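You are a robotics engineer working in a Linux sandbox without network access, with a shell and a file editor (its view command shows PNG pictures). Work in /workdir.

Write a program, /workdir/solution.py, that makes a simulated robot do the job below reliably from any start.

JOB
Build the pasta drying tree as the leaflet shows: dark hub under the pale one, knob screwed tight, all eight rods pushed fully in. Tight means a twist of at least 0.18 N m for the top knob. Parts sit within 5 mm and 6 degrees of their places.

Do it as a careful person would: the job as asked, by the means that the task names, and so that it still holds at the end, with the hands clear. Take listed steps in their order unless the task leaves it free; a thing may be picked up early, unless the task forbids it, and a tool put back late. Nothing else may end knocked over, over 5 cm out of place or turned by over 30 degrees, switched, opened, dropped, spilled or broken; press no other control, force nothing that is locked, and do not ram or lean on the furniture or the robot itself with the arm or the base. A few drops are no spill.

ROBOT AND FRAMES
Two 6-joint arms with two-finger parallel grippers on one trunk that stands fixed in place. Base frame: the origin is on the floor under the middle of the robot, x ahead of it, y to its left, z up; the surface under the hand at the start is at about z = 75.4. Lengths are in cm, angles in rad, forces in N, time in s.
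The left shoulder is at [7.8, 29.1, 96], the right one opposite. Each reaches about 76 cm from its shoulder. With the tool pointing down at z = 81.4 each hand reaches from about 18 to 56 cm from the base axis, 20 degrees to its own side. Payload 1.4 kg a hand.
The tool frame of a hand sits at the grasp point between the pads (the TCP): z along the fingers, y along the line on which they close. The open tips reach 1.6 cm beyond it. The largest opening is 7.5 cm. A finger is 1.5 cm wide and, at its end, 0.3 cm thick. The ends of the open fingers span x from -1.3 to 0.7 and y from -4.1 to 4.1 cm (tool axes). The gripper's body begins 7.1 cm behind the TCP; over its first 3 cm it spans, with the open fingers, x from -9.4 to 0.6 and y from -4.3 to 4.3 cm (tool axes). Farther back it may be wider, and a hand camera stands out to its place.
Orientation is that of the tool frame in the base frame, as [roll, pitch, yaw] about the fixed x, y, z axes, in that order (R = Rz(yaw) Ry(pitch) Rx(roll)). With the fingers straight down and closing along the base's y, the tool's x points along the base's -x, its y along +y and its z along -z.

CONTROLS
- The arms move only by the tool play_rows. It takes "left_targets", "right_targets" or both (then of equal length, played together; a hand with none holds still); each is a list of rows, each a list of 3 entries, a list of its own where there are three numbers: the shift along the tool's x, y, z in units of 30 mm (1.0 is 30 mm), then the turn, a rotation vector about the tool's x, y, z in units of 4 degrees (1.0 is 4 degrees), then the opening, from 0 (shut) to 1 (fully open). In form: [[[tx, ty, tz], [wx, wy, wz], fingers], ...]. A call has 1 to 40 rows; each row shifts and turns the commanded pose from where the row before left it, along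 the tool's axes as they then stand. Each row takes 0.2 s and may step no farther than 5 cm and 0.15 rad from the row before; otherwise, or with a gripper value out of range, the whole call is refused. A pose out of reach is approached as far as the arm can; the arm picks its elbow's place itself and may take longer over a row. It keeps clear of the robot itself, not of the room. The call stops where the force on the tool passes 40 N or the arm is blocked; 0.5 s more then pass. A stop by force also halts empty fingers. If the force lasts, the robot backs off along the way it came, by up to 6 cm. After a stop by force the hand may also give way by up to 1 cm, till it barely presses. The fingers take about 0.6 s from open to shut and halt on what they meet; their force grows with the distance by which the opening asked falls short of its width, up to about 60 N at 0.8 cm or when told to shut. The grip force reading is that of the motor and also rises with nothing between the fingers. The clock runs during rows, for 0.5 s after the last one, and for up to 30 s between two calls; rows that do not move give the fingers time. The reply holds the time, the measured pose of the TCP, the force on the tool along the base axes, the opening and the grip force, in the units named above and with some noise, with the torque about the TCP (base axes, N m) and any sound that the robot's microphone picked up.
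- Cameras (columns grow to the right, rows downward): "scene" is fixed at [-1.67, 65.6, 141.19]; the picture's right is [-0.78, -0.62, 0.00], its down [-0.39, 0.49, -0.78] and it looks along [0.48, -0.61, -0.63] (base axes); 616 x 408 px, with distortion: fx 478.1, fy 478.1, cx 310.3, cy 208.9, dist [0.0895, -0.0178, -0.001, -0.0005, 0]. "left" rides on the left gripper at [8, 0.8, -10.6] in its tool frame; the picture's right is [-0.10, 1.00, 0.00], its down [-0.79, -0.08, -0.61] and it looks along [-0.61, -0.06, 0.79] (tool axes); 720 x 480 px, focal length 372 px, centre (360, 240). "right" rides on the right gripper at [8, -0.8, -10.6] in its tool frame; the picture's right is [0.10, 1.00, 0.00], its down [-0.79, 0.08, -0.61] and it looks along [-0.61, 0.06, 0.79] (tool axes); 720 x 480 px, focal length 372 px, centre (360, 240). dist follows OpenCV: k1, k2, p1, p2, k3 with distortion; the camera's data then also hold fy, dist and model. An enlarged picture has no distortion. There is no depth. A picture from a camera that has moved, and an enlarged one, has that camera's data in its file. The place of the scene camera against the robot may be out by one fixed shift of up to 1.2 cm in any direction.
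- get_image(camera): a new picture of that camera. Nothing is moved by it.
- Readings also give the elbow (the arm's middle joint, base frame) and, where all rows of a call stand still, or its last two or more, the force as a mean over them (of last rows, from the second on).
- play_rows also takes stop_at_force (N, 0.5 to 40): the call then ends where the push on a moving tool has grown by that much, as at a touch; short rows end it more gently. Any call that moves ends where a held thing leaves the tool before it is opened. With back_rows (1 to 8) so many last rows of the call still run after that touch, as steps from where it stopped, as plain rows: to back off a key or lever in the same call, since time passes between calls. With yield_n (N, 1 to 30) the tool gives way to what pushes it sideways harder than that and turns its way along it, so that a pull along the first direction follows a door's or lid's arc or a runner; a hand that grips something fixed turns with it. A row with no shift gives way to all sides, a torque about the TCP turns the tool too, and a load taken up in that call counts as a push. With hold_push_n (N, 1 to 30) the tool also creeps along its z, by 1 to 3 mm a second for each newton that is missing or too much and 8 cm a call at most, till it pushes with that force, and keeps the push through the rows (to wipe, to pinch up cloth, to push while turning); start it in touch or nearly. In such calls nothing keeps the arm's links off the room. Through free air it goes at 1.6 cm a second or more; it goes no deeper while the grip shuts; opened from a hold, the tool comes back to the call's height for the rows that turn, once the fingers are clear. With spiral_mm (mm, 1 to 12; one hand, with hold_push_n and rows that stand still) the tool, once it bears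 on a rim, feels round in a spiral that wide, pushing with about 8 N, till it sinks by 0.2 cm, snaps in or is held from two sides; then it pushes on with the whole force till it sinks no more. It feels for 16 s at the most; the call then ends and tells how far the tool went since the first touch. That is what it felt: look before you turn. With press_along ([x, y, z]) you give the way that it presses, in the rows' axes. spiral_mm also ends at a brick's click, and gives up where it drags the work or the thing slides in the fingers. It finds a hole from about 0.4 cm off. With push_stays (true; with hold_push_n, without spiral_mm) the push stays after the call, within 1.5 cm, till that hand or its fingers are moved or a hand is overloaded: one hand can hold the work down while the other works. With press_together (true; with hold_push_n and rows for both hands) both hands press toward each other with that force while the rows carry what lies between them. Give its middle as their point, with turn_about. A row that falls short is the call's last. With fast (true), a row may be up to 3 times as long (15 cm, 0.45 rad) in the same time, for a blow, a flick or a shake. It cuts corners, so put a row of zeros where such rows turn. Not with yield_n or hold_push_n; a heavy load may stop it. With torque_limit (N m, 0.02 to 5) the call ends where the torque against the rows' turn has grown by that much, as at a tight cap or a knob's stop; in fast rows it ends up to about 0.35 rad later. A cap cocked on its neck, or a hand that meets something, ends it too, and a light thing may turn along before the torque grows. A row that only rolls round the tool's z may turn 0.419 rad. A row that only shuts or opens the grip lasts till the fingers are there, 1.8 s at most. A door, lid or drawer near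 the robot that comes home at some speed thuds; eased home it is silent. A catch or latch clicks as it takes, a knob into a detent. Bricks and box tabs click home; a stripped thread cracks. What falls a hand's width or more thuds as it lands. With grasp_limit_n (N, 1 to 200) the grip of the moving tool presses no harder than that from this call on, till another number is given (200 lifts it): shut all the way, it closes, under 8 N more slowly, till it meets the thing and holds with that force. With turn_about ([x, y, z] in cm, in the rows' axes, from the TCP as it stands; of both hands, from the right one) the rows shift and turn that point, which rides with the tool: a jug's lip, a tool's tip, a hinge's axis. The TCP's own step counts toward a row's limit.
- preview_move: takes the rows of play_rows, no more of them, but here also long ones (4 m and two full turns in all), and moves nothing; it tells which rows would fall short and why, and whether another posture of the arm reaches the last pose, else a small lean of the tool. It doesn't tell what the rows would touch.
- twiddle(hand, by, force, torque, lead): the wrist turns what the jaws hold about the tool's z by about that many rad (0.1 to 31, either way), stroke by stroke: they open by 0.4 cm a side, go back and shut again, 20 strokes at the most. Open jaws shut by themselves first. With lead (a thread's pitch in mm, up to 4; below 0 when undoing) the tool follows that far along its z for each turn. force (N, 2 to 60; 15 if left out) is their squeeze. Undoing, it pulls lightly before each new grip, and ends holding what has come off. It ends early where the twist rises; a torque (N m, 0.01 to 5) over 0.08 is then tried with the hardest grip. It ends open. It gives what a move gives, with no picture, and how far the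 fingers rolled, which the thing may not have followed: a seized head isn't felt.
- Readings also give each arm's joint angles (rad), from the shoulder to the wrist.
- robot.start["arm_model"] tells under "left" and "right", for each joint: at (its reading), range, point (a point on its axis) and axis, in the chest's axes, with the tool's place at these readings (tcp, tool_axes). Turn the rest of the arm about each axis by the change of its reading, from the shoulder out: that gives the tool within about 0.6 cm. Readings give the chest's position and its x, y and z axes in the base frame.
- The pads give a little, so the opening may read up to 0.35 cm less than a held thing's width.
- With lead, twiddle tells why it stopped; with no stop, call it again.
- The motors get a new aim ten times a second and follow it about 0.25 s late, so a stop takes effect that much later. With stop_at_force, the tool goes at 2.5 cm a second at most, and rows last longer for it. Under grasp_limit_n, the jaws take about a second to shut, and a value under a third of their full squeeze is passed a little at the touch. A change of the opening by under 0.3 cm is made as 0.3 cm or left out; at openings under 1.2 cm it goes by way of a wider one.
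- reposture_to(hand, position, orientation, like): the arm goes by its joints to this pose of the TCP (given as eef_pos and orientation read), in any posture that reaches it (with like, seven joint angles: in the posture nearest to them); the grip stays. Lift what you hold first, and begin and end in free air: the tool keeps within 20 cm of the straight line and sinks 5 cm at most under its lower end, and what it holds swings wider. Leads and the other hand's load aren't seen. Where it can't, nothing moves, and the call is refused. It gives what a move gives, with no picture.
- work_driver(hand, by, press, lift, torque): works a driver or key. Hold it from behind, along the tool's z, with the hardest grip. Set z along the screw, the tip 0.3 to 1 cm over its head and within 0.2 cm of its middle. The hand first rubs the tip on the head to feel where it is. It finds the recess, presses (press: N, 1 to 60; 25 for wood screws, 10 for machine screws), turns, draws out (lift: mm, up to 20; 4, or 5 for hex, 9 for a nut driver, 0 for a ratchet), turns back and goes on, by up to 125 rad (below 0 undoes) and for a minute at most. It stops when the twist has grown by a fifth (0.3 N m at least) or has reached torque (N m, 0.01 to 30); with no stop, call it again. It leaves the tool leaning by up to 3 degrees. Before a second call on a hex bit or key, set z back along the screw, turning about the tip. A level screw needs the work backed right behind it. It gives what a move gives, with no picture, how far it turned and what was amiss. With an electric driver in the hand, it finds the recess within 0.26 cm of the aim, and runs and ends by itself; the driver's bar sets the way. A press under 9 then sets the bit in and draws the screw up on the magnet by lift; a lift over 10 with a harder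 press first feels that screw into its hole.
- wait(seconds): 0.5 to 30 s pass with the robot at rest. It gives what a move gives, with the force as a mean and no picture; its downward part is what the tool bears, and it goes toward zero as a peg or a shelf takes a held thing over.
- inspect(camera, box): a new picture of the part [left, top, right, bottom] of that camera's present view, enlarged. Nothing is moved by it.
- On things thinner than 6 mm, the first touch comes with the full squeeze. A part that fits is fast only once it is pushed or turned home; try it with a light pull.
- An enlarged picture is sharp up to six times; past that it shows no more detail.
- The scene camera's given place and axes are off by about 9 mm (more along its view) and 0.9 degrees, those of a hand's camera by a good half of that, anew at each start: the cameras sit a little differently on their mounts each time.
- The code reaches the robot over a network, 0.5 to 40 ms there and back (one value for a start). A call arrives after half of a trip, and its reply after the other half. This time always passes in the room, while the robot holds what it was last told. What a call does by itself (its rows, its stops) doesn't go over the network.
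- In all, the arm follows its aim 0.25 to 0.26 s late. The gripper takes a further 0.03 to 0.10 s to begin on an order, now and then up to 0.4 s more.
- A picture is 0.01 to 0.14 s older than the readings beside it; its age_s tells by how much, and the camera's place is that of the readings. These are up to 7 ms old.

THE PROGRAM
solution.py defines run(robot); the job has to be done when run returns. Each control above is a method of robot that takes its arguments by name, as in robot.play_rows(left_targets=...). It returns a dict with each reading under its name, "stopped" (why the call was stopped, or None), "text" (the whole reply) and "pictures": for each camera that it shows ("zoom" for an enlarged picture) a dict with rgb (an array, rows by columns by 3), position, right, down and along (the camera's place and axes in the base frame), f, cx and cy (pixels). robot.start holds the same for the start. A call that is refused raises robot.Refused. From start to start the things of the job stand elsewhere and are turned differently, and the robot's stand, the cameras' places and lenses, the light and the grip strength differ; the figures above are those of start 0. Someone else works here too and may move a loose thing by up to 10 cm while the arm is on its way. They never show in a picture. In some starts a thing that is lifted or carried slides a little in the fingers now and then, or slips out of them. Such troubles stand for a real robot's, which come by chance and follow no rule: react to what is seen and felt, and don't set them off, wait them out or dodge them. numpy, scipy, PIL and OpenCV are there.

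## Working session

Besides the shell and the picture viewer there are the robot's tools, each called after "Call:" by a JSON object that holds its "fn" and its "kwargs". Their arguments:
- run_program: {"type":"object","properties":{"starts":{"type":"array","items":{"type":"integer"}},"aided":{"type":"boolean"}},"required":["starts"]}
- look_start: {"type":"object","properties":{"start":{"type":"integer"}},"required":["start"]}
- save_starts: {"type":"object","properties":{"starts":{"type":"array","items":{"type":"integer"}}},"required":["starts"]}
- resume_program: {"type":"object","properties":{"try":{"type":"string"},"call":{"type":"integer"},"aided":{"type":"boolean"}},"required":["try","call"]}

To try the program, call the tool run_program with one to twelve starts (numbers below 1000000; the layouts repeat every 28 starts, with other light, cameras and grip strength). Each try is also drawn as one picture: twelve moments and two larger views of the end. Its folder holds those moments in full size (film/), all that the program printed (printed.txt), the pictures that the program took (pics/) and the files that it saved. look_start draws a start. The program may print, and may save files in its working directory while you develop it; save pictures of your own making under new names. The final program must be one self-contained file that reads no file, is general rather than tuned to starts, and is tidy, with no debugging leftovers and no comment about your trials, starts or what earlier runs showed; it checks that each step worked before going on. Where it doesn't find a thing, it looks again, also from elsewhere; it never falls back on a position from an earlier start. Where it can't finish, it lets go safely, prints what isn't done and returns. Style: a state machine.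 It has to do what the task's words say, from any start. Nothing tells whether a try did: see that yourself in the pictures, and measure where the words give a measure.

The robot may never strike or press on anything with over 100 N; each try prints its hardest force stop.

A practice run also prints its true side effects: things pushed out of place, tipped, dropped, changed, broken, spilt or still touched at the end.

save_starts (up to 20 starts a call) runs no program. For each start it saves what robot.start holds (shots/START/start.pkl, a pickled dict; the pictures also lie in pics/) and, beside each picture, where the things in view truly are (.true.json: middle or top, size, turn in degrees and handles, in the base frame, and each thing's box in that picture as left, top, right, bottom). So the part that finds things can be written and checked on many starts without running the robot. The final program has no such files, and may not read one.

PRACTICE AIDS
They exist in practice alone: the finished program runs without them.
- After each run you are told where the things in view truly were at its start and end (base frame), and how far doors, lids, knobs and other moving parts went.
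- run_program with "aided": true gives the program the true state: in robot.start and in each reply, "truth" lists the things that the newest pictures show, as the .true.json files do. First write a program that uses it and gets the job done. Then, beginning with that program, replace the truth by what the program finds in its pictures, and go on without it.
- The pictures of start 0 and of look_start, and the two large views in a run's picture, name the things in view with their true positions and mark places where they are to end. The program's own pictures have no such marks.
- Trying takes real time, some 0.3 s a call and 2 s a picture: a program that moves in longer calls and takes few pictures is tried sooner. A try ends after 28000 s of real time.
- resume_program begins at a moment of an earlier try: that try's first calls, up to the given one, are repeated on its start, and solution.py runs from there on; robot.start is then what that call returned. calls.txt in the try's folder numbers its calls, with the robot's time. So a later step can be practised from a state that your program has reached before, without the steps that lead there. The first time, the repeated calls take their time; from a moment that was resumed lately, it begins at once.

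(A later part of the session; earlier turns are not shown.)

```bash
cd /workdir; ls -la . dev runs; cat dev/kin.py
```

```text
.:
total 40
drwxr-xr-x  7 agent agent 4096 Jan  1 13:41 .
drwxr-xr-x 22 root  root  4096 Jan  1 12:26 ..
drwxr-xr-x  2 agent agent 4096 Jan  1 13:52 dev
drwxr-xr-x  2 agent agent 4096 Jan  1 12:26 pics
drwxr-xr-x  9 agent agent 4096 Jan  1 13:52 runs
drwxr-xr-x 30 agent agent 4096 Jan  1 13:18 shots
-rw-r--r--  1 agent agent 7116 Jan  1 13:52 solution.py
drwxr-xr-x  3 agent agent 4096 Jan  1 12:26 start0

dev:
total 72
drwxr-xr-x 2 agent agent  4096 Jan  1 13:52 .
drwxr-xr-x 7 agent agent  4096 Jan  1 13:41 ..
-rw-r--r-- 1 agent agent  4336 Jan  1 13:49 devlib.py
-rw-r--r-- 1 agent agent  2064 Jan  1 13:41 e1.py
-rw-r--r-- 1 agent agent  1991 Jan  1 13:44 e2.py
-rw-r--r-- 1 agent agent   956 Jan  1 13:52 e3.py
-rw-r--r-- 1 agent agent  3249 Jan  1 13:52 explib.py
-rw-r--r-- 1 agent agent  2092 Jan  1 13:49 f0.py
-rw-r--r-- 1 agent agent  1274 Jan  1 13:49 grip.py
-rw-r--r-- 1 agent agent  2911 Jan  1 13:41 kin.py
-rw-r--r-- 1 agent agent   475 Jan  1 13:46 mont.py
-rw-r--r-- 1 agent agent 14168 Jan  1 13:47 vis.py
-rw-r--r-- 1 agent agent  1932 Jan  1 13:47 w0.py
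-rw-r--r-- 1 agent agent  3232 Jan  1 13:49 w1.py

runs:
total 36
drwxr-xr-x 9 agent agent 4096 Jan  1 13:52 .
drwxr-xr-x 7 agent agent 4096 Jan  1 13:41 ..
drwxr-xr-x 3 agent agent 4096 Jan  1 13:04 002_start1
drwxr-xr-x 4 agent agent 4096 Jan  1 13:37 004_start0
drwxr-xr-x 4 agent agent 4096 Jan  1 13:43 005_start16
drwxr-xr-x 4 agent agent 4096 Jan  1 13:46 006_start18
drwxr-xr-x 4 agent agent 4096 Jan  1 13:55 007_start18
drwxr-xr-x 4 agent agent 4096 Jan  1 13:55 007_start19
drwxr-xr-x 4 agent agent 4096 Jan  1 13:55 007_start22
import math
import numpy as np
from scipy.spatial.transform import Rotation

SIDE = {"left": -1.0, "right": 1.0}
LOW = np.array([-2.58, -1.535, 0.035, -1.535, 0.035, -2.059])
HIGH = np.array([3.01, 2.059, 3.054, 1.535, 3.106, 2.059])
DOWN = np.diag([-1.0, 1.0, -1.0])
WRIST_TO_TCP = np.array([4.4, 0.0, 16.63])
UPPER, FORE, FORE_BEND = 26.4, math.hypot(24.5, 6.0), math.atan2(6.0, 24.5)


def rx(a):
    c, s = math.cos(a), math.sin(a)
    return np.array([[1, 0, 0], [0, c, -s], [0, s, c]])


def ry(a):
    c, s = math.cos(a), math.sin(a)
    return np.array([[c, 0, s], [0, 1, 0], [-s, 0, c]])


def rz(a):
    c, s = math.cos(a), math.sin(a)
    return np.array([[c, -s, 0], [s, c, 0], [0, 0, 1]])


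def rot(v):
    return Rotation.from_rotvec(v).as_matrix()


def rotvec(R):
    return Rotation.from_matrix(R).as_rotvec()


def pose(R=None, p=(0, 0, 0)):
    T = np.eye(4)
    if R is not None:
        T[:3, :3] = R
    T[:3, 3] = p
    return T


def inv(T):
    return pose(T[:3, :3].T, -T[:3, :3].T @ T[:3, 3])


def aim(azimuth, tilt, roll=0.0):
    """Tool axes (degrees): pointing down at tilt 0, level along the azimuth at tilt 90."""
    return rz(math.radians(azimuth)) @ ry(-math.radians(tilt)) @ DOWN @ rz(math.radians(roll))


def chain(side, q):
    s = SIDE[side]
    Z = rz(s * q[0])
    foot = np.array([6.0, -30.0 * s, 96.0])
    shoulder = foot + 2.0 * Z[:, 0]
    elbow = shoulder + Z @ ry(q[1]) @ (0, 0, UPPER)
    fore = elbow + Z @ ry(q[1] + q[2] - math.pi / 2) @ (24.5, 0, 6.0)
    P = Z @ ry(q[1] + q[2] + q[3] - math.pi)
    wrist = fore - 7.4 * P[:, 2]
    R = P @ rx(-s * (q[4] - math.pi / 2)) @ DOWN @ rz(s * q[5])
    points = np.array([foot, shoulder, elbow, fore, wrist, wrist])
    axes = np.array([[0, 0, s], Z[:, 1], Z[:, 1], Z[:, 1], -s * P[:, 0], s * R[:, 2]])
    return pose(R, wrist + R @ WRIST_TO_TCP), points, axes


def fk(side, q):
    return chain(side, q)[0]


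def jacobian(side, q):
    T, points, axes = chain(side, q)
    return np.vstack([np.cross(axes, T[:3, 3] - points).T, axes.T])


def ik(side, T):
    s = SIDE[side]
    wrist = T[:3, 3] - T[:3, :3] @ WRIST_TO_TCP - (6.0, -30.0 * s, 96.0)
    az = math.atan2(wrist[1], wrist[0])
    M = rz(-az) @ T[:3, :3] @ DOWN
    bend = math.asin(max(-1.0, min(1.0, -M[1, 2])))
    pitch = math.atan2(M[0, 2], M[2, 2])
    roll = -math.atan2(M[1, 0], M[1, 1])
    u = math.hypot(wrist[0], wrist[1]) - 2.0 + 7.4 * math.sin(pitch)
    v = wrist[2] + 7.4 * math.cos(pitch)
    c = (u * u + v * v - UPPER ** 2 - FORE ** 2) / (2 * UPPER * FORE)
    if abs(c) > 1:
        return None
    e = math.acos(c)
    q2 = math.atan2(u, v) - math.atan2(FORE * math.sin(e), UPPER + FORE * c)
    q3 = e + FORE_BEND
    q4 = (pitch + math.pi - q2 - q3 + math.pi) % (2 * math.pi) - math.pi
    q = np.array([s * az, q2, q3, q4, math.pi / 2 - s * bend, s * roll])
    return q if (q >= LOW).all() and (q <= HIGH).all() else None
```

```bash
cd /workdir; cat dev/vis.py dev/grip.py
```

```text
import cv2
from scipy.spatial import ConvexHull

EDGE_STEP = 0.04


def apply(T, P):
    return np.asarray(P) @ T[:3, :3].T + T[:3, 3]


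def unit(v):
    return np.asarray(v, float) / np.linalg.norm(v)


def nudge(T, d):
    """T shifted by d[:3] and turned by d[3:], both along its own axes."""
    return T @ pose(rot(d[3:]), d[:3])


def offset(A, B):
    """The nudge that takes A to B."""
    D = inv(A) @ B
    return np.r_[D[:3, 3], rotvec(D[:3, :3])]


class Shape:
    """What a camera sees of a rigid part: sharp edges, round flanks and the solids that hide them."""

    def __init__(self):
        self.points, self.tangents, self.probes = np.zeros((3, 0, 3))
        self.counts, self.tubes, self.solids = np.zeros(0, int), [], []

    def add(self, points, tangents, lift=(0, 0, 0)):
        self.points = np.vstack([self.points, points])
        self.tangents = np.vstack([self.tangents, tangents])
        self.probes = np.vstack([self.probes, points + lift])
        self.counts = np.r_[self.counts, np.arange(len(points)) - len(points) // 2]

    def line(self, a, b, lift=(0, 0, 0)):
        a, b = np.asarray(a, float), np.asarray(b, float)
        length = np.linalg.norm(b - a)
        trim = min(0.12, 0.3 * length)
        s = np.arange(trim, length - trim, EDGE_STEP)[:, None]
        self.add(a + s * unit(b - a), np.tile(unit(b - a), (len(s), 1)), lift)

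    def loop(self, corners, lift=(0, 0, 0)):
        for a, b in zip(corners, np.roll(corners, -1, 0)):
            self.line(a, b, lift)

    def circle(self, T, radius, lift=(0, 0, 0)):
        a = np.arange(0, 2 * math.pi, EDGE_STEP / radius)
        ring = np.c_[np.cos(a), np.sin(a), 0 * a]
        self.add(apply(T, radius * ring), np.cross((0, 0, 1), ring) @ T[:3, :3].T, lift)

    def solid(self, corners):
        self.solids.append(np.unique(ConvexHull(corners).equations.round(6), axis=0))

    def prism(self, outline, z0, z1, ends=(True, True)):
        low, high = [np.c_[outline, np.full(len(outline), z)] for z in (z0, z1)]
        for a, b in zip(low, high):
            self.line(a, b)
        for ring, shown in zip((low, high), ends):
            if shown:
                self.loop(ring)
        self.solid(np.vstack([low, high]))

    def tube(self, z0, z1, r0, r1=None, ends=(True, True)):
        r1 = r0 if r1 is None else r1
        self.tubes.append((z0, z1, r0, r1))
        a = np.arange(20) * math.pi / 10
        rings = [np.c_[r * np.cos(a), r * np.sin(a), 0 * a + z] for z, r in ((z0, r0), (z1, r1))]
        self.solid(np.vstack(rings))
        for z, r, shown in zip((z0, z1), (r0, r1), ends):
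            if shown:
                self.circle(pose(p=(0, 0, z)), r)

    def edges(self, eye, pixel):
        """Edge samples about `pixel` radians apart as seen from `eye`: points, tangents, probes."""
        rays = self.points - eye
        seen = np.linalg.norm(np.cross(self.tangents, rays), axis=1) / (rays ** 2).sum(1)
        every = 2 ** np.round(np.log2(np.clip(pixel / (EDGE_STEP * seen + 1e-9), 1, 512))).astype(int)
        keep = self.counts % every == 0
        out = [(self.points[keep], self.tangents[keep], self.probes[keep])]
        reach, bearing = math.hypot(eye[0], eye[1]), math.atan2(eye[1], eye[0])
        for z0, z1, r0, r1 in self.tubes:
            c = (r0 + (r1 - r0) * (eye[2] - z0) / (z1 - z0)) / max(reach, 1e-6)
            for sign in (-1, 1) if abs(c) < 0.95 else ():
                a = bearing + sign * math.acos(c)
                low, high = [np.array([r * math.cos(a), r * math.sin(a), z]) for z, r in ((z0, r0), (z1, r1))]
                n = int(math.acos(min(1.0, unit(low - eye) @ unit(high - eye))) / pixel)
                p = low + (np.arange(n)[:, None] + 0.5) / max(n, 1) * (high - low)
                out.append((p, np.tile(unit(high - low), (n, 1)), p))
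        return [np.vstack(column) for column in zip(*out)]

    def hides(self, eye, points, margin):
        hidden = np.zeros(len(points), bool)
        for planes in self.solids:
            start = planes[:, :3] @ eye + planes[:, 3] - margin
            slope = (points - eye) @ planes[:, :3].T
            t = -start / np.where(np.abs(slope) < 1e-9, 1e-9, slope)
            enter = np.where(slope < 0, t, 0.0).max(1)
            leave = np.where(slope >= 0, t, 1.0).min(1)
            hidden |= np.maximum(enter, 0.0) < np.minimum(leave, 1.0)
        return hidden


class Node:
    """A pose with a prior: the spread is in cm along and degrees about its own axes."""

    def __init__(self, T, shift=0.0, turn=0.0):
        self.prior, self.T = T.copy(), T.copy()
        self.spread = np.maximum(np.r_[np.ones(3) * shift, np.radians(np.ones(3) * turn)], 1e-6)
        self.info = np.diag(self.spread ** -2.0)
        self.cov = np.diag(self.spread ** 2)


class Body:
    """A shape fixed at `place` in a node's frame. With `margin` it only hides other things."""

    def __init__(self, shape, node, place=None, margin=None):
        self.shape, self.node, self.margin = shape, node, margin
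        self.place = np.eye(4) if place is None else place
        self.found = self.sought = 0

    @property
    def T(self):
        return self.node.T @ self.place

    @property
    def share(self):
        return self.found / max(self.sought, 1)


class View:
    """A picture whose camera is fixed at `place` in a node's frame."""

    def __init__(self, picture, node, place=None):
        self.rgb, self.f = picture["rgb"], picture["f"]
        self.centre = np.array([picture["cx"], picture["cy"]]) - 0.5
        self.node, self.place = node, np.eye(4) if place is None else place
        tone = np.log(self.rgb.astype(np.float32) + 25.0)
        mix = np.array([[1, 1, 1], [2.5, 0, -2.5], [-1.5, 3, -1.5]], np.float32) / 3
        self.tone = cv2.GaussianBlur(tone @ mix.T, (0, 0), 0.8)
        self.size = np.array(self.rgb.shape[1::-1])

    @property
    def T(self):
        return self.node.T @ self.place

    def project(self, points):
        P = apply(inv(self.T), points)
        return self.centre + self.f * P[..., :2] / np.maximum(P[..., 2:], 0.5)

    def rays(self, pixels):
        pixels = np.atleast_2d(pixels)
        return np.c_[(pixels - self.centre) / self.f, np.ones(len(pixels))] @ self.T[:3, :3].T

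    def on_level(self, pixels, z):
        rays = self.rays(pixels)
        return self.T[:3, 3] + rays * (z - self.T[2, 3]) / np.minimum(rays[:, 2:], -1e-3)

    def sample(self, body, bodies, gap=7.0):
        """The body's edge points in sight (its own frame), with their pixels and normals."""
        M = inv(self.T) @ body.T
        points, tangents, probes = body.shape.edges(inv(M)[:3, 3], gap / self.f)
        P = apply(M, points)
        uv = self.centre + self.f * P[:, :2] / np.maximum(P[:, 2:], 0.5)
        keep = np.flatnonzero((P[:, 2] > 1) & (uv > 5).all(1) & (uv < self.size - 6).all(1))
        for other in bodies:
            if len(keep):
                into = inv(other.T)
                margin = -0.02 if other.margin is None else other.margin
                keep = keep[~other.shape.hides(apply(into, self.T[:3, 3]), apply(into @ body.T, probes[keep]), margin)]
        P, t = P[keep], tangents[keep] @ M[:3, :3].T
        along = t[:, :2] * P[:, 2:] - P[:, :2] * t[:, 2:]
        along /= np.linalg.norm(along, axis=1, keepdims=True) + 1e-9
        return points[keep], uv[keep], along[:, ::-1] * (1, -1)

    def profile(self, uv, normals, reach):
        """How sharply the colour changes across each sample, at offsets -reach..reach pixels."""
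        across = np.arange(-reach - 2, reach + 3)[None, :, None] * normals[:, None]
        total = 0
        for s in (-3.0, -1.5, 0.0, 1.5, 3.0):
            grid = ((uv + s * normals[:, ::-1] * (1, -1))[:, None] + across).astype(np.float32)
            total = total + cv2.remap(self.tone, grid, None, cv2.INTER_CUBIC, borderMode=cv2.BORDER_REPLICATE)
        return np.linalg.norm(total[:, 2:] - total[:, :-2], axis=2) / 10

    def peaks(self, uv, normals, reach):
        """Offsets of the edges across each sample, and a weight for each (zero where there is none)."""
        g = self.profile(uv, normals, reach)
        a, b, c = g[:, :-2], g[:, 1:-1], g[:, 2:]
        top = (b >= a) & (b > c)
        where = np.arange(-reach, reach + 1) + top * 0.5 * (a - c) / np.minimum(a - 2 * b + c, -1e-9)
        floor = 0.008 + 0.15 * g.max(1, keepdims=True)
        return where, top * b ** 2 / (b ** 2 + floor ** 2)


def fit(views, bodies, blurs=(6, 4, 2.5, 1.5, 1.0), links=()):
    """Moves the nodes until the bodies' edges lie on edges of the pictures; returns the support."""
    nodes = list({id(x.node): x.node for x in list(views) + list(bodies)}.values())
    at = {id(n): slice(6 * i, 6 * i + 6) for i, n in enumerate(nodes)}
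    shown = [b for b in bodies if b.margin is None]
    for blur in blurs:
        sets = []
        for view in views:
            for body in shown:
                points, uv, normals = view.sample(body, bodies)
                if len(points) and body.node is not view.node:
                    where, weight = view.peaks(uv, normals, int(2.5 * blur + 2))
                    sets.append((view, body, points, uv, normals, where, weight))
        for _ in range(4):
            H, g = np.zeros((6 * len(nodes),) * 2), np.zeros(6 * len(nodes))
            for n in nodes:
                H[at[id(n)], at[id(n)]] = n.info
                g[at[id(n)]] = -n.info @ offset(n.prior, n.T)
            for body in shown:
                body.found = body.sought = 0
            for view, body, points, uv, normals, where, weight in sets:
                world = apply(body.T, points)
                P = apply(inv(view.T), world)
                now = ((view.centre + view.f * P[:, :2] / P[:, 2:] - uv) * normals).sum(1)
                miss = where - now[:, None]
                w = weight * np.exp(-0.5 * (miss / blur) ** 2)
                body.found += (weight * (np.abs(miss) < 1.5)).max(1).sum()
                body.sought += len(points)
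                w = w / (w.sum(1, keepdims=True) + 0.25)
                pull = view.f / P[:, 2:] * np.c_[normals, -(normals * P[:, :2]).sum(1) / P[:, 2]]
                pull = pull @ view.T[:3, :3].T
                J = np.zeros((len(points), len(g)))
                for node, sign in ((body.node, 1.0), (view.node, -1.0)):
                    R, p = node.T[:3, :3], node.T[:3, 3]
                    J[:, at[id(node)]] += sign * np.c_[pull @ R, np.cross(world - p, pull) @ R]
                H += (J * w.sum(1, keepdims=True)).T @ J / (1.5 * blur) ** 2
                g += J.T @ (w * miss).sum(1) / (1.5 * blur) ** 2
            cov = np.linalg.inv(H)
            step = cov @ g
            for n in nodes:
                n.T, n.cov = nudge(n.T, step[at[id(n)]]), cov[at[id(n)], at[id(n)]]
    return sum(b.found for b in shown)


def slides(view, movers, bodies, reach, count=3):
    """The best few shifts of the picture (pixels, up to reach) that put the movers' edges on its edges."""
    samples = [view.sample(b, bodies)[1:] for b in movers]
    uv, normals = [np.vstack(column) for column in zip(*samples)]
    if len(uv) < 8:
        return []
    if not hasattr(view, "response"):
        small = cv2.resize(view.tone, None, fx=0.5, fy=0.5, interpolation=cv2.INTER_AREA)
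        gx, gy = [cv2.Sobel(small, cv2.CV_32F, *d, scale=0.125) for d in ((1, 0), (0, 1))]
        view.response = []
        for a in np.arange(12) * math.pi / 12:
            c, s = math.cos(a), math.sin(a)
            across, along = [((x * gx + y * gy) ** 2).sum(2) for x, y in ((c, s), (-s, c))]
            e = np.maximum(across - 2 * along, 0) / (across + along + 0.02 ** 2)
            view.response.append(cv2.GaussianBlur(e, (0, 0), 1.0) - 0.7 * cv2.GaussianBlur(e, (0, 0), 5.0))
    r = int(reach / 2) + 1
    padded = [np.pad(e, r + 1) for e in view.response]
    score = np.zeros((2 * r + 1, 2 * r + 1), np.float32)
    bins = np.round(np.arctan2(normals[:, 1], normals[:, 0]) * 12 / math.pi).astype(int) % 12
    for (x, y), k in zip(np.round(uv / 2 - 0.25).astype(int) + 1, bins):
        score += padded[k][y:y + 2 * r + 1, x:x + 2 * r + 1]
    ys, xs = np.nonzero(score >= cv2.dilate(score, np.ones((5, 5))))
    order = np.argsort(-score[ys, xs])[:count]
    return [2.0 * np.array([xs[i] - r, ys[i] - r]) for i in order]


def search(views, bodies, node, reach, turns=(0.0,), count=3):
    """Like fit, from several first guesses for one node: slid across the first view, turned about its z."""
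    view = views[0]
    nodes = list({id(x.node): x.node for x in list(views) + list(bodies)}.values())
    movers = [b for b in bodies if b.margin is None and (b.node is node) != (view.node is node)]
    first, best = [n.T for n in nodes], None
    for turn in turns:
        for n, T in zip(nodes, first):
            n.T = T
        begin = node.T = node.T @ pose(rz(math.radians(turn)))
        middle = np.mean([b.T[:3, 3] for b in movers], axis=0)
        near = [apply(b.T, view.sample(b, bodies)[0]) for b in movers]
        middle = np.vstack(near).mean(0) if sum(map(len, near)) else middle
        for shift in slides(view, movers, bodies, reach, count) or [np.zeros(2)]:
            for n, T in zip(nodes, first):
                n.T = T
            node.T = begin
            P = apply(inv(view.T), middle)
            pull = view.f / P[2] * np.array([[1, 0, -P[0] / P[2]], [0, 1, -P[1] / P[2]]]) @ view.T[:3, :3].T
            J = np.c_[pull @ begin[:3, :3], np.cross(middle - begin[:3, 3], pull) @ begin[:3, :3]]
            J = -J if view.node is node else J
            C = np.linalg.inv(node.info)
            node.T = nudge(begin, C @ J.T @ np.linalg.solve(J @ C @ J.T + 4 * np.eye(2), shift))
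            support = fit(views, bodies, (5, 3, 2, 1.3))
            support -= 0.25 * sum(b.sought for b in bodies if b.margin is None)
            support -= 0.5 * sum(d @ n.info @ d for n in nodes for d in [offset(n.prior, n.T)])
            if best is None or support > best[0]:
                best = (support, [n.T for n in nodes])
    for n, T in zip(nodes, best[1]):
        n.T = T
    return fit(views, bodies, (1.5, 1.0, 1.0))
import functools

FINGER_OUTLINE = np.array([[0.65, 0, 1.6], [0.65, 0.276, 1.6], [0.65, 0.743, -1.04], [0.65, 2.35, -4.9]])


def box(x0, x1, y0, y1, z0, z1):
    return np.array([[x, y, z] for x in (x0, x1) for y in (y0, y1) for z in (z0, z1)], float)


def finger_blocks(gap):
    """Convex blocks that make up both fingers and their slides, in the tool's frame."""
    cuts = [(1.6, -0.8, 0.0, 0.28), (-1.04, -3.1, 0.1, 0.75), (-4.9, -6.6, 0.3, 2.4), (-5.5, -9.4, 0.3, 2.6)]
    rings = [box(back, 0.65, inner + gap / 2, outer + gap / 2, z, z) for z, back, inner, outer in cuts]
    blocks = [np.vstack(rings[i:i + 2]) * (1, s, 1) for s in (1, -1) for i in range(3)]
    return blocks + [box(-9.4, 0.65, -2.6 - gap / 2, 2.6 + gap / 2, -7.2, -5.5), box(-9.4, 0.65, -4.4, 4.4, -10.1, -7.1)]


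@functools.lru_cache(64)
def hand_shape(gap):
    shape = Shape()
    for block in finger_blocks(gap):
        shape.solid(block)
    return shape


def finger_edges(gap):
    shape = Shape()
    for s in (1, -1):
        outline = (FINGER_OUTLINE + (0, gap / 2, 0)) * (1, s, 1)
        for a, b in zip(outline, outline[1:]):
            shape.line(a, b)
        if gap > 5:
            shape.line((-0.93, s * gap / 2, 1.3), (-4.49, s * (gap / 2 + 0.227), -2.6))
    return shape
```

```bash
cd /workdir; cat dev/devlib.py dev/w1.py dev/explib.py dev/e3.py dev/mont.py; cat /tmp/dry.py
```

```text
import pickle,json,sys
ns=globals()
for f in ['kin','vis']: exec(open(f'/workdir/dev/{f}.py').read(),ns)
from mont import mont
np.set_printoptions(precision=2,suppress=True,linewidth=200)
def campose(p):
    R=np.c_[p['right'],p['down'],p['along']];u,_,v=np.linalg.svd(R);return pose(u@v,p['position'])
def overlay(view,bodies,scale=1):
    im=cv2.resize(view.rgb,None,fx=scale,fy=scale,interpolation=cv2.INTER_CUBIC).copy()
    for b in bodies:
        if b.margin is not None: continue
        _,uv,n=view.sample(b,bodies)
        if not len(uv): continue
        w,wt=view.peaks(uv,n,3); ok=(wt*(abs(w)<1.5)).max(1)>0.4
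        for (u,v),o in zip(uv,ok): cv2.circle(im,(int(((u+.5)*scale-.5)*16),int(((v+.5)*scale-.5)*16)),16,(0,255,0) if o else (255,0,0),-1,cv2.LINE_AA,4)
    return im
def sq(h): return np.array([[h,h],[-h,h],[-h,-h],[h,-h]],float)
from scipy.spatial import cKDTree
def cam_mount(side):
    s=SIDE[side]
    along=unit([-.609,.0595*s,.791]);right=np.array([.0975*s,.995,0]);right=unit(right-along*(along@right))
    return pose(np.c_[right,np.cross(along,right),along],[7.96,-.77*s,-10.63])
def bundle(problems,D,keys,blurs=(4,3,2,1.5,1,1),h=0.01,verbose=True):
    """problems: list of (views, make(D)->bodies). Fits D[keys] and the nodes."""
    for blur in blurs:
        HH=np.eye(len(keys))/0.3**2;gg=np.zeros(len(keys));tot=cnt=0;e2=0
        for views,make in problems:
            B=make(D);fit(views,B,(blur,))
            alt=[make({**D,k:D[k]+h}) for k in keys]
            nodes=list({id(x.node):x.node for x in list(views)+B}.values());at={id(n):slice(6*i,6*i+6) for i,n in enumerate(nodes)};N=6*len(nodes)
            H=np.zeros((N+len(keys),)*2);g=np.zeros(N+len(keys))
            for n in nodes: H[at[id(n)],at[id(n)]]=n.info;g[at[id(n)]]=-n.info@offset(n.prior,n.T)
            for v in views:
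                for bi,b in enumerate(B):
                    if b.margin is not None or b.node is v.node: continue
                    pts,uv,nr=v.sample(b,B)
                    if not len(pts): continue
                    miss,weight=v.peaks(uv,nr,int(2.5*blur+2))
                    w=weight*np.exp(-.5*(miss/blur)**2);w/=w.sum(1,keepdims=True)+.25
                    world=apply(b.T,pts);P=apply(inv(v.T),world)
                    pull=(v.f/P[:,2:]*np.c_[nr,-(nr*P[:,:2]).sum(1)/P[:,2]])@v.T[:3,:3].T
                    J=np.zeros((len(pts),len(g)))
                    for node,sg in ((b.node,1),(v.node,-1)):
                        R,p=node.T[:3,:3],node.T[:3,3];J[:,at[id(node)]]+=sg*np.c_[pull@R,np.cross(world-p,pull)@R]
                    for ki,A in enumerate(alt):
                        a=A[bi]
                        if a.shape is b.shape and np.allclose(a.T,b.T): continue
                        p2,t2,_=a.shape.edges(apply(inv(a.T),v.T[:3,3]),0.3/v.f)
                        dist,ix=cKDTree(p2).query(pts);q=p2[ix];t=t2[ix];q=q+t*((pts-q)*t).sum(1,keepdims=True)
                        d=((apply(a.T,q)-world)*pull).sum(1)/h*(np.linalg.norm(q-pts,axis=1)<3*h)
                        p1,t1,_=b.shape.edges(apply(inv(b.T),v.T[:3,3]),0.3/v.f) if ki==-1 else (0,0,0)
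                        J[:,N+ki]=d
                    H+=(J*w.sum(1,keepdims=True)).T@J/(1.5*blur)**2;g+=J.T@(w*miss).sum(1)/(1.5*blur)**2
                    tot+=w.sum();cnt+=len(w);e2+=(w*miss**2).sum()
            S=np.linalg.solve(H[:N,:N],H[:N,N:])
            HH+=H[N:,N:]-H[:N,N:].T@S;gg+=g[N:]-S.T@g[:N]
        C=np.linalg.inv(HH);d=C@gg*1.3
        for k,x in zip(keys,d): D[k]+=float(x)
        if verbose: print(blur,'share %.2f rms %.2f'%(tot/cnt,(e2/tot)**.5),'maxstep %.3f'%abs(d).max())
    print({k:'%.3f+-%.3f'%(D[k],C[i,i]**.5) for i,k in enumerate(keys)})
    return D
exec(open('/workdir/dev/grip.py').read(),ns)
def mount_fit(p,side,gap=7.49):
    n=Node(cam_mount(side),.5,.3);v=View(p,n);B=[Body(finger_edges(gap),Node(np.eye(4)))];best=None
    for dz in (-.7,0,.7):
        n.T=n.prior@pose(p=(0,0,dz));s=search([v],B,n,50)
        if best is None or s>best[0]: best=(s,n.T)
    return best[1]
def multi(views,B,n,reach=50,turns=(-4,0,4),tries=((0,0,0),)):
    best=None;T0=n.T
    for t in tries:
        n.T=T0@pose(p=t);s=search(views,B,n,reach,turns)-.25*sum(b.sought for b in B)
        if best is None or s>best[0]: best=(s,n.T)
    n.T=best[1];return fit(views,B,(1.5,1))
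import sys;sys.path.insert(0,'/workdir/dev')
from devlib import *
import functools
D=dict(hc=0.8,hh=0.72,hi=.62,hr=0.65,hw=2.8,ht=1.4,br=8.8,bh=2.2,cr=2.3,ch=4.7,sh=1.1,si=.92,pw=.9,p1=21.7,p2=27.3,sw=0.6,st=0.25,bl=2.5,bz=3.,rl=7.9,rr=.5,rz=78.1,bx=16,by=38,ro=5.5,rh=1.0,rw=.4,re=8.3)
def cached(keys):
    def deco(f):
        g=functools.lru_cache(100)(lambda vals,*a:f(dict(zip(keys,vals)),*a))
        return lambda D,*a:g(tuple(D[k] for k in keys),*a)
    return deco
@cached(['hc','hh','hi','hr','hw','ht'])
def hub(D,a):
    s=Shape();h=D['hw'];c=h-D['hc'];t=D['ht']
    s.prism(np.array([[h,c],[c,h],[-c,h],[-h,c],[-h,-c],[-c,-h],[c,-h],[h,-c]]),-1.4,t)
    s.loop(np.c_[sq(D['hh']),[t]*4]@rz(a).T)
    for k in range(4): s.circle(pose(rz(k*np.pi/2))@pose(ry(np.pi/2),(h,0,0)),D['hr'])
    return s
@cached(['br','bh','cr','ch','sh','si'])
def base(D):
    s=Shape();s.tube(0,D['bh'],D['br']);s.tube(D['bh'],D['ch'],D['cr']);s.loop(np.c_[sq(D['sh']),[D['ch']]*4]);return s
@cached(['pw','p1','p2','sw','st'])
def post(D):
    s=Shape();s.prism(sq(D['pw']),0,D['p1']);s.prism(sq(D['sw']),D['p1'],D['p2'],(False,True));s.tube(D['p2'],28.45,D['st'],ends=(False,False));return s
@cached(['bl','bz'])
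def stand(D):
    s=Shape();s.prism(sq(D['bl']),0,D['bz']);return s
@cached(['rl','rr'])
def rod(D):
    s=Shape();s.tube(-D['rl'],D['rl'],D['rr']);return s
@cached(['bx','by'])
def board(D):
    s=Shape();s.prism(sq(1)*(D['bx'],D['by']),-1.2,0,(False,True));return s
W=Node(np.eye(4))
def world(D,bx,by,node=W):
    B=[Body(hub(D,0),node,pose(p=(bx+9,by+23,78))),Body(hub(D,np.pi/4),node,pose(p=(bx+9,by+32.5,78))),Body(base(D),node,pose(p=(bx,by,76.6))),Body(post(D),node,pose(p=(bx+9,by-32,76.6))),Body(stand(D),node,pose(p=(bx+9,by-32,76.6))),Body(board(D),node,pose(p=(bx-1,by,76.6)))]
    for sg in (1,-1):
        for k in range(4): B.append(Body(rod(D),node,pose(ry(np.pi/2),(bx-7,by+sg*(21.5+4.2*k),D['rz']))))
    return B
if __name__=='__main__':
  L=pickle.load(open('/workdir/runs/006_start18/log.pkl','rb'))['log']
  M={'left':mount_fit(L[0],'left'),'right':mount_fit(L[1],'right')}
  print([offset(cam_mount(s),M[s]) for s in M])
  probs=[];ids=[]
  for i,p in enumerate(L[:32]):
    if p['zoom'] is not None: probs[-1][0].append(View(p,n,M[p['cam']]));continue
    T=fk(p['cam'],p['q'][p['cam']]);n=Node(T,1.0,4);v=View(p,n,M[p['cam']])
    probs.append(([v],lambda D,n=n:world(D,43,3)+[Body(hand_shape(7.5),n,margin=.15)]));ids.append(i)
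  for rnd in range(3):
    for vs,mk in probs:
        n=vs[0].node;n.T=n.prior;multi(vs[:1],mk(D),n)
    bundle(probs,D,['hc','hh','hr','br','bh','cr','ch','sh','p1','p2','sw','st','bl','bz','rr','rl','bx','by'],(8,5,4,3,2,1.5,1),verbose=False)
  for (vs,mk),i in zip(probs,ids):
    n=vs[0].node;B=mk(D);s=fit(vs,B,(1,));d=offset(n.prior,n.T);print(i,L[i]['cam'],'%.2f'%(s/sum(b.sought for b in B)),n.T[:3,3]-n.prior[:3,3],d[:3],np.degrees(d[3:]),np.diag(n.cov)[:3]**.5)
  pickle.dump((D,[p[0][0].node.T for p in probs]),open('/tmp/w1.pkl','wb'))
  k=[0,(4,1),(8,1),10,(15,1),(17,1),(21,1),(25,1),(27,1)];ims=[]
  for x in k:
    i,j=x if isinstance(x,tuple) else (x,0);vs,mk=probs[ids.index(i)];ims.append(overlay(vs[j],mk(D)))
  mont(ims,'/tmp/a.jpg',labels=k,w=640)
import time, pickle, cv2
np.set_printoptions(precision=2,suppress=True,linewidth=200)
def rd(r,side):
    return pose(Rotation.from_euler('xyz',r[side+'_orientation']).as_matrix(),r[side+'_eef_pos'])
def row(P,Q,grip):
    d=inv(P)@Q
    return [(d[:3,3]/3).tolist(),(np.degrees(rotvec(d[:3,:3]))/4).tolist(),grip]
def line(A,B,n=None,step=3.0,turn=0.1):
    D=inv(A)@B; w=rotvec(D[:3,:3])
    n=n or max(1,int(math.ceil(max(np.linalg.norm(D[:3,3])/step,np.linalg.norm(w)/turn))))
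    return [pose(A[:3,:3]@rot(w*k/n),A[:3,3]+(B[:3,3]-A[:3,3])*k/n) for k in range(1,n+1)]
class X:
    def __init__(s,robot,cmd=None,grip=None):
        s.robot=robot; s.r=robot.start; s.C=cmd or {k:rd(s.r,k) for k in SIDE}; s.g=grip or {k:1.0 for k in SIDE}; s.log=[]
    def q(s,side): return np.delete(s.r[side+'_joint angles'],2)
    def show(s,side,tag):
        r=s.r;M=rd(r,side);C=s.C[side]
        print(tag,side,'t',r['clock'],'pos',M[:3,3],'m-c',M[:3,3]-C[:3,3],np.degrees(rotvec(M[:3,:3]@C[:3,:3].T)),'F',r[side+'_ft_force'],r[side+'_torque'],'gap',r[side+'_finger_gap'],r[side+'_gripper_force'],r['stopped'] or '',' | '.join(l for l in r['text'].split('\n') if not l.startswith(('left_','right_','chest','clock','left joints','right joints'))))
    def play(s,paths,tag='',**k):
        a={}
        n=max(len(p) for p in paths.values())
        for side,p in paths.items():
            p=list(p)+[p[-1]]*(n-len(p))
            a[side+'_targets']=[row(P,Q,s.g[side]) for P,Q in zip([s.C[side]]+p[:-1],p)]
            s.C[side]=p[-1]
        s.r=s.robot.play_rows(**a,**k)
        for side in paths: s.show(side,tag)
        return s.r
    def go(s,side,B,tag='',n=None,step=3.0,turn=0.1,**k):
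        if ik(side,B) is None: print('NO IK',tag,B[:3,3]); return None
        return s.play({side:line(s.C[side],B,n,step,turn)},tag,**k)
    def by(s,side,d,tag='',**k): return s.go(side,pose(s.C[side][:3,:3],s.C[side][:3,3]+d),tag,**k)
    def grip(s,side,g,**k):
        s.g[side]=g; return s.play({side:[s.C[side]]},'grip',**k)
    def pic(s,cam,box=None,tag=''):
        r=s.robot.get_image(camera=cam) if box is None else s.robot.inspect(camera=cam,box=[float(b) for b in box])
        p=dict(r['pictures'][cam if box is None else 'zoom'])
        p.update(cam=cam,tag=tag,truth=r.get('truth'),q={k:s.q(k) for k in SIDE},C=dict(s.C),gap={k:s.r[k+'_finger_gap'] for k in SIDE},zoom=box)
        s.log.append(p); return p
    def zoom(s,cam,P,half,tag=''):
        if cam=='scene': p=s.robot.start['pictures']['scene']
        else:
            T=rd(s.r,cam); sg=SIDE[cam]
            p=dict(position=(T@[8,-.8*sg,-10.6,1])[:3],right=T[:3,:3]@[.098*sg,.995,0],down=T[:3,:3]@[-.787,.077*sg,-.612],along=T[:3,:3]@[-.609,.06*sg,.791],f=372.2,cx=360,cy=240)
        d=np.array(P)-p['position'];z=d@p['along'];u=p['cx']+p['f']*(d@p['right'])/z;v=p['cy']+p['f']*(d@p['down'])/z;h=half*p['f']/z
        return s.pic(cam,[u-1.5*h,v-h,u+1.5*h,v+h],tag)
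    def save(s):
        pickle.dump(dict(log=s.log,C=s.C,g=s.g),open('log.pkl','wb'))
def look(side,target,az,tilt,dist,up=15,roll=0):
    R=aim(az,tilt,roll); a=math.radians(37.6-up)
    d=np.array([-math.sin(a),0,math.cos(a)])
    return pose(R,np.array(target)-R@(np.array([8,-.8*SIDE[side],-10.6])+dist*d))
def run(robot):
    x=X(robot)
    b=[t for t in robot.start['truth'] if t['name']=='square post'][0]['centre'];bx,by=b[0]-9,b[1]+32
    try:
        x.pic('left',tag='start');x.pic('right',tag='start')
        x.play({'left':line(x.C['left'],pose(aim(0,30),[28,28,100])),'right':line(x.C['right'],pose(aim(0,30),[28,-28,100]))})
        for side in ['left','right']:
            s=SIDE[side];az=math.degrees(math.atan2(by+30*s,bx-6))
            T=look(side,[bx,by,80],az,25 if side=='left' else 10,23,roll=0 if side=='left' else 35)
            x.go(side,T);x.pic(side,tag='a')
            q0=ik(side,T)
            def tri(k,per): return abs(((k/per-.25)%1)-.5)*4-1
            for k in range(1,41):
                dq=np.radians([2.0*tri(k,20),1.5*tri(k,15),1.5*tri(k,24),2.5*tri(k,17),2.5*tri(k,13),3*tri(k,19)])
                x.go(side,fk(side,q0+dq));x.pic(side,tag='t')
            x.go(side,pose(aim(0,30),[28,-28*s,100]))
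    finally: x.save()
import cv2,numpy as np,pickle
def mont(ims,path,cols=3,w=600,labels=None):
    out=[]
    for i,im in enumerate(ims):
        im=cv2.resize(im,(w,w*2//3),interpolation=cv2.INTER_AREA if im.shape[1]>w else cv2.INTER_CUBIC).copy()
        cv2.putText(im,str(labels[i] if labels else i),(4,18),0,0.6,(255,255,0),2);out.append(im)
    while len(out)%cols: out.append(out[0]*0)
    cv2.imwrite(path,np.vstack([np.hstack(out[i:i+cols]) for i in range(0,len(out),cols)])[...,::-1])
import sys,pickle
ns={};exec(open('/workdir/solution.py').read(),ns)
class R:
    start=pickle.load(open(f'/workdir/shots/{sys.argv[1]}/start.pkl','rb'))
    def play_rows(s,**k):
        assert all(len(v)<=40 for n,v in k.items() if n.endswith('targets')); return s.start
    def get_image(s,camera): return s.start
    def wait(s,**k): return s.start
    def inspect(s,camera,box): return dict(pictures=dict(zoom={}))
ns['X'].show=lambda s,side,tag: print(tag,side,s.C[side][:3,3])
ns['X'].save=lambda s:None
ns['run'](R())
```

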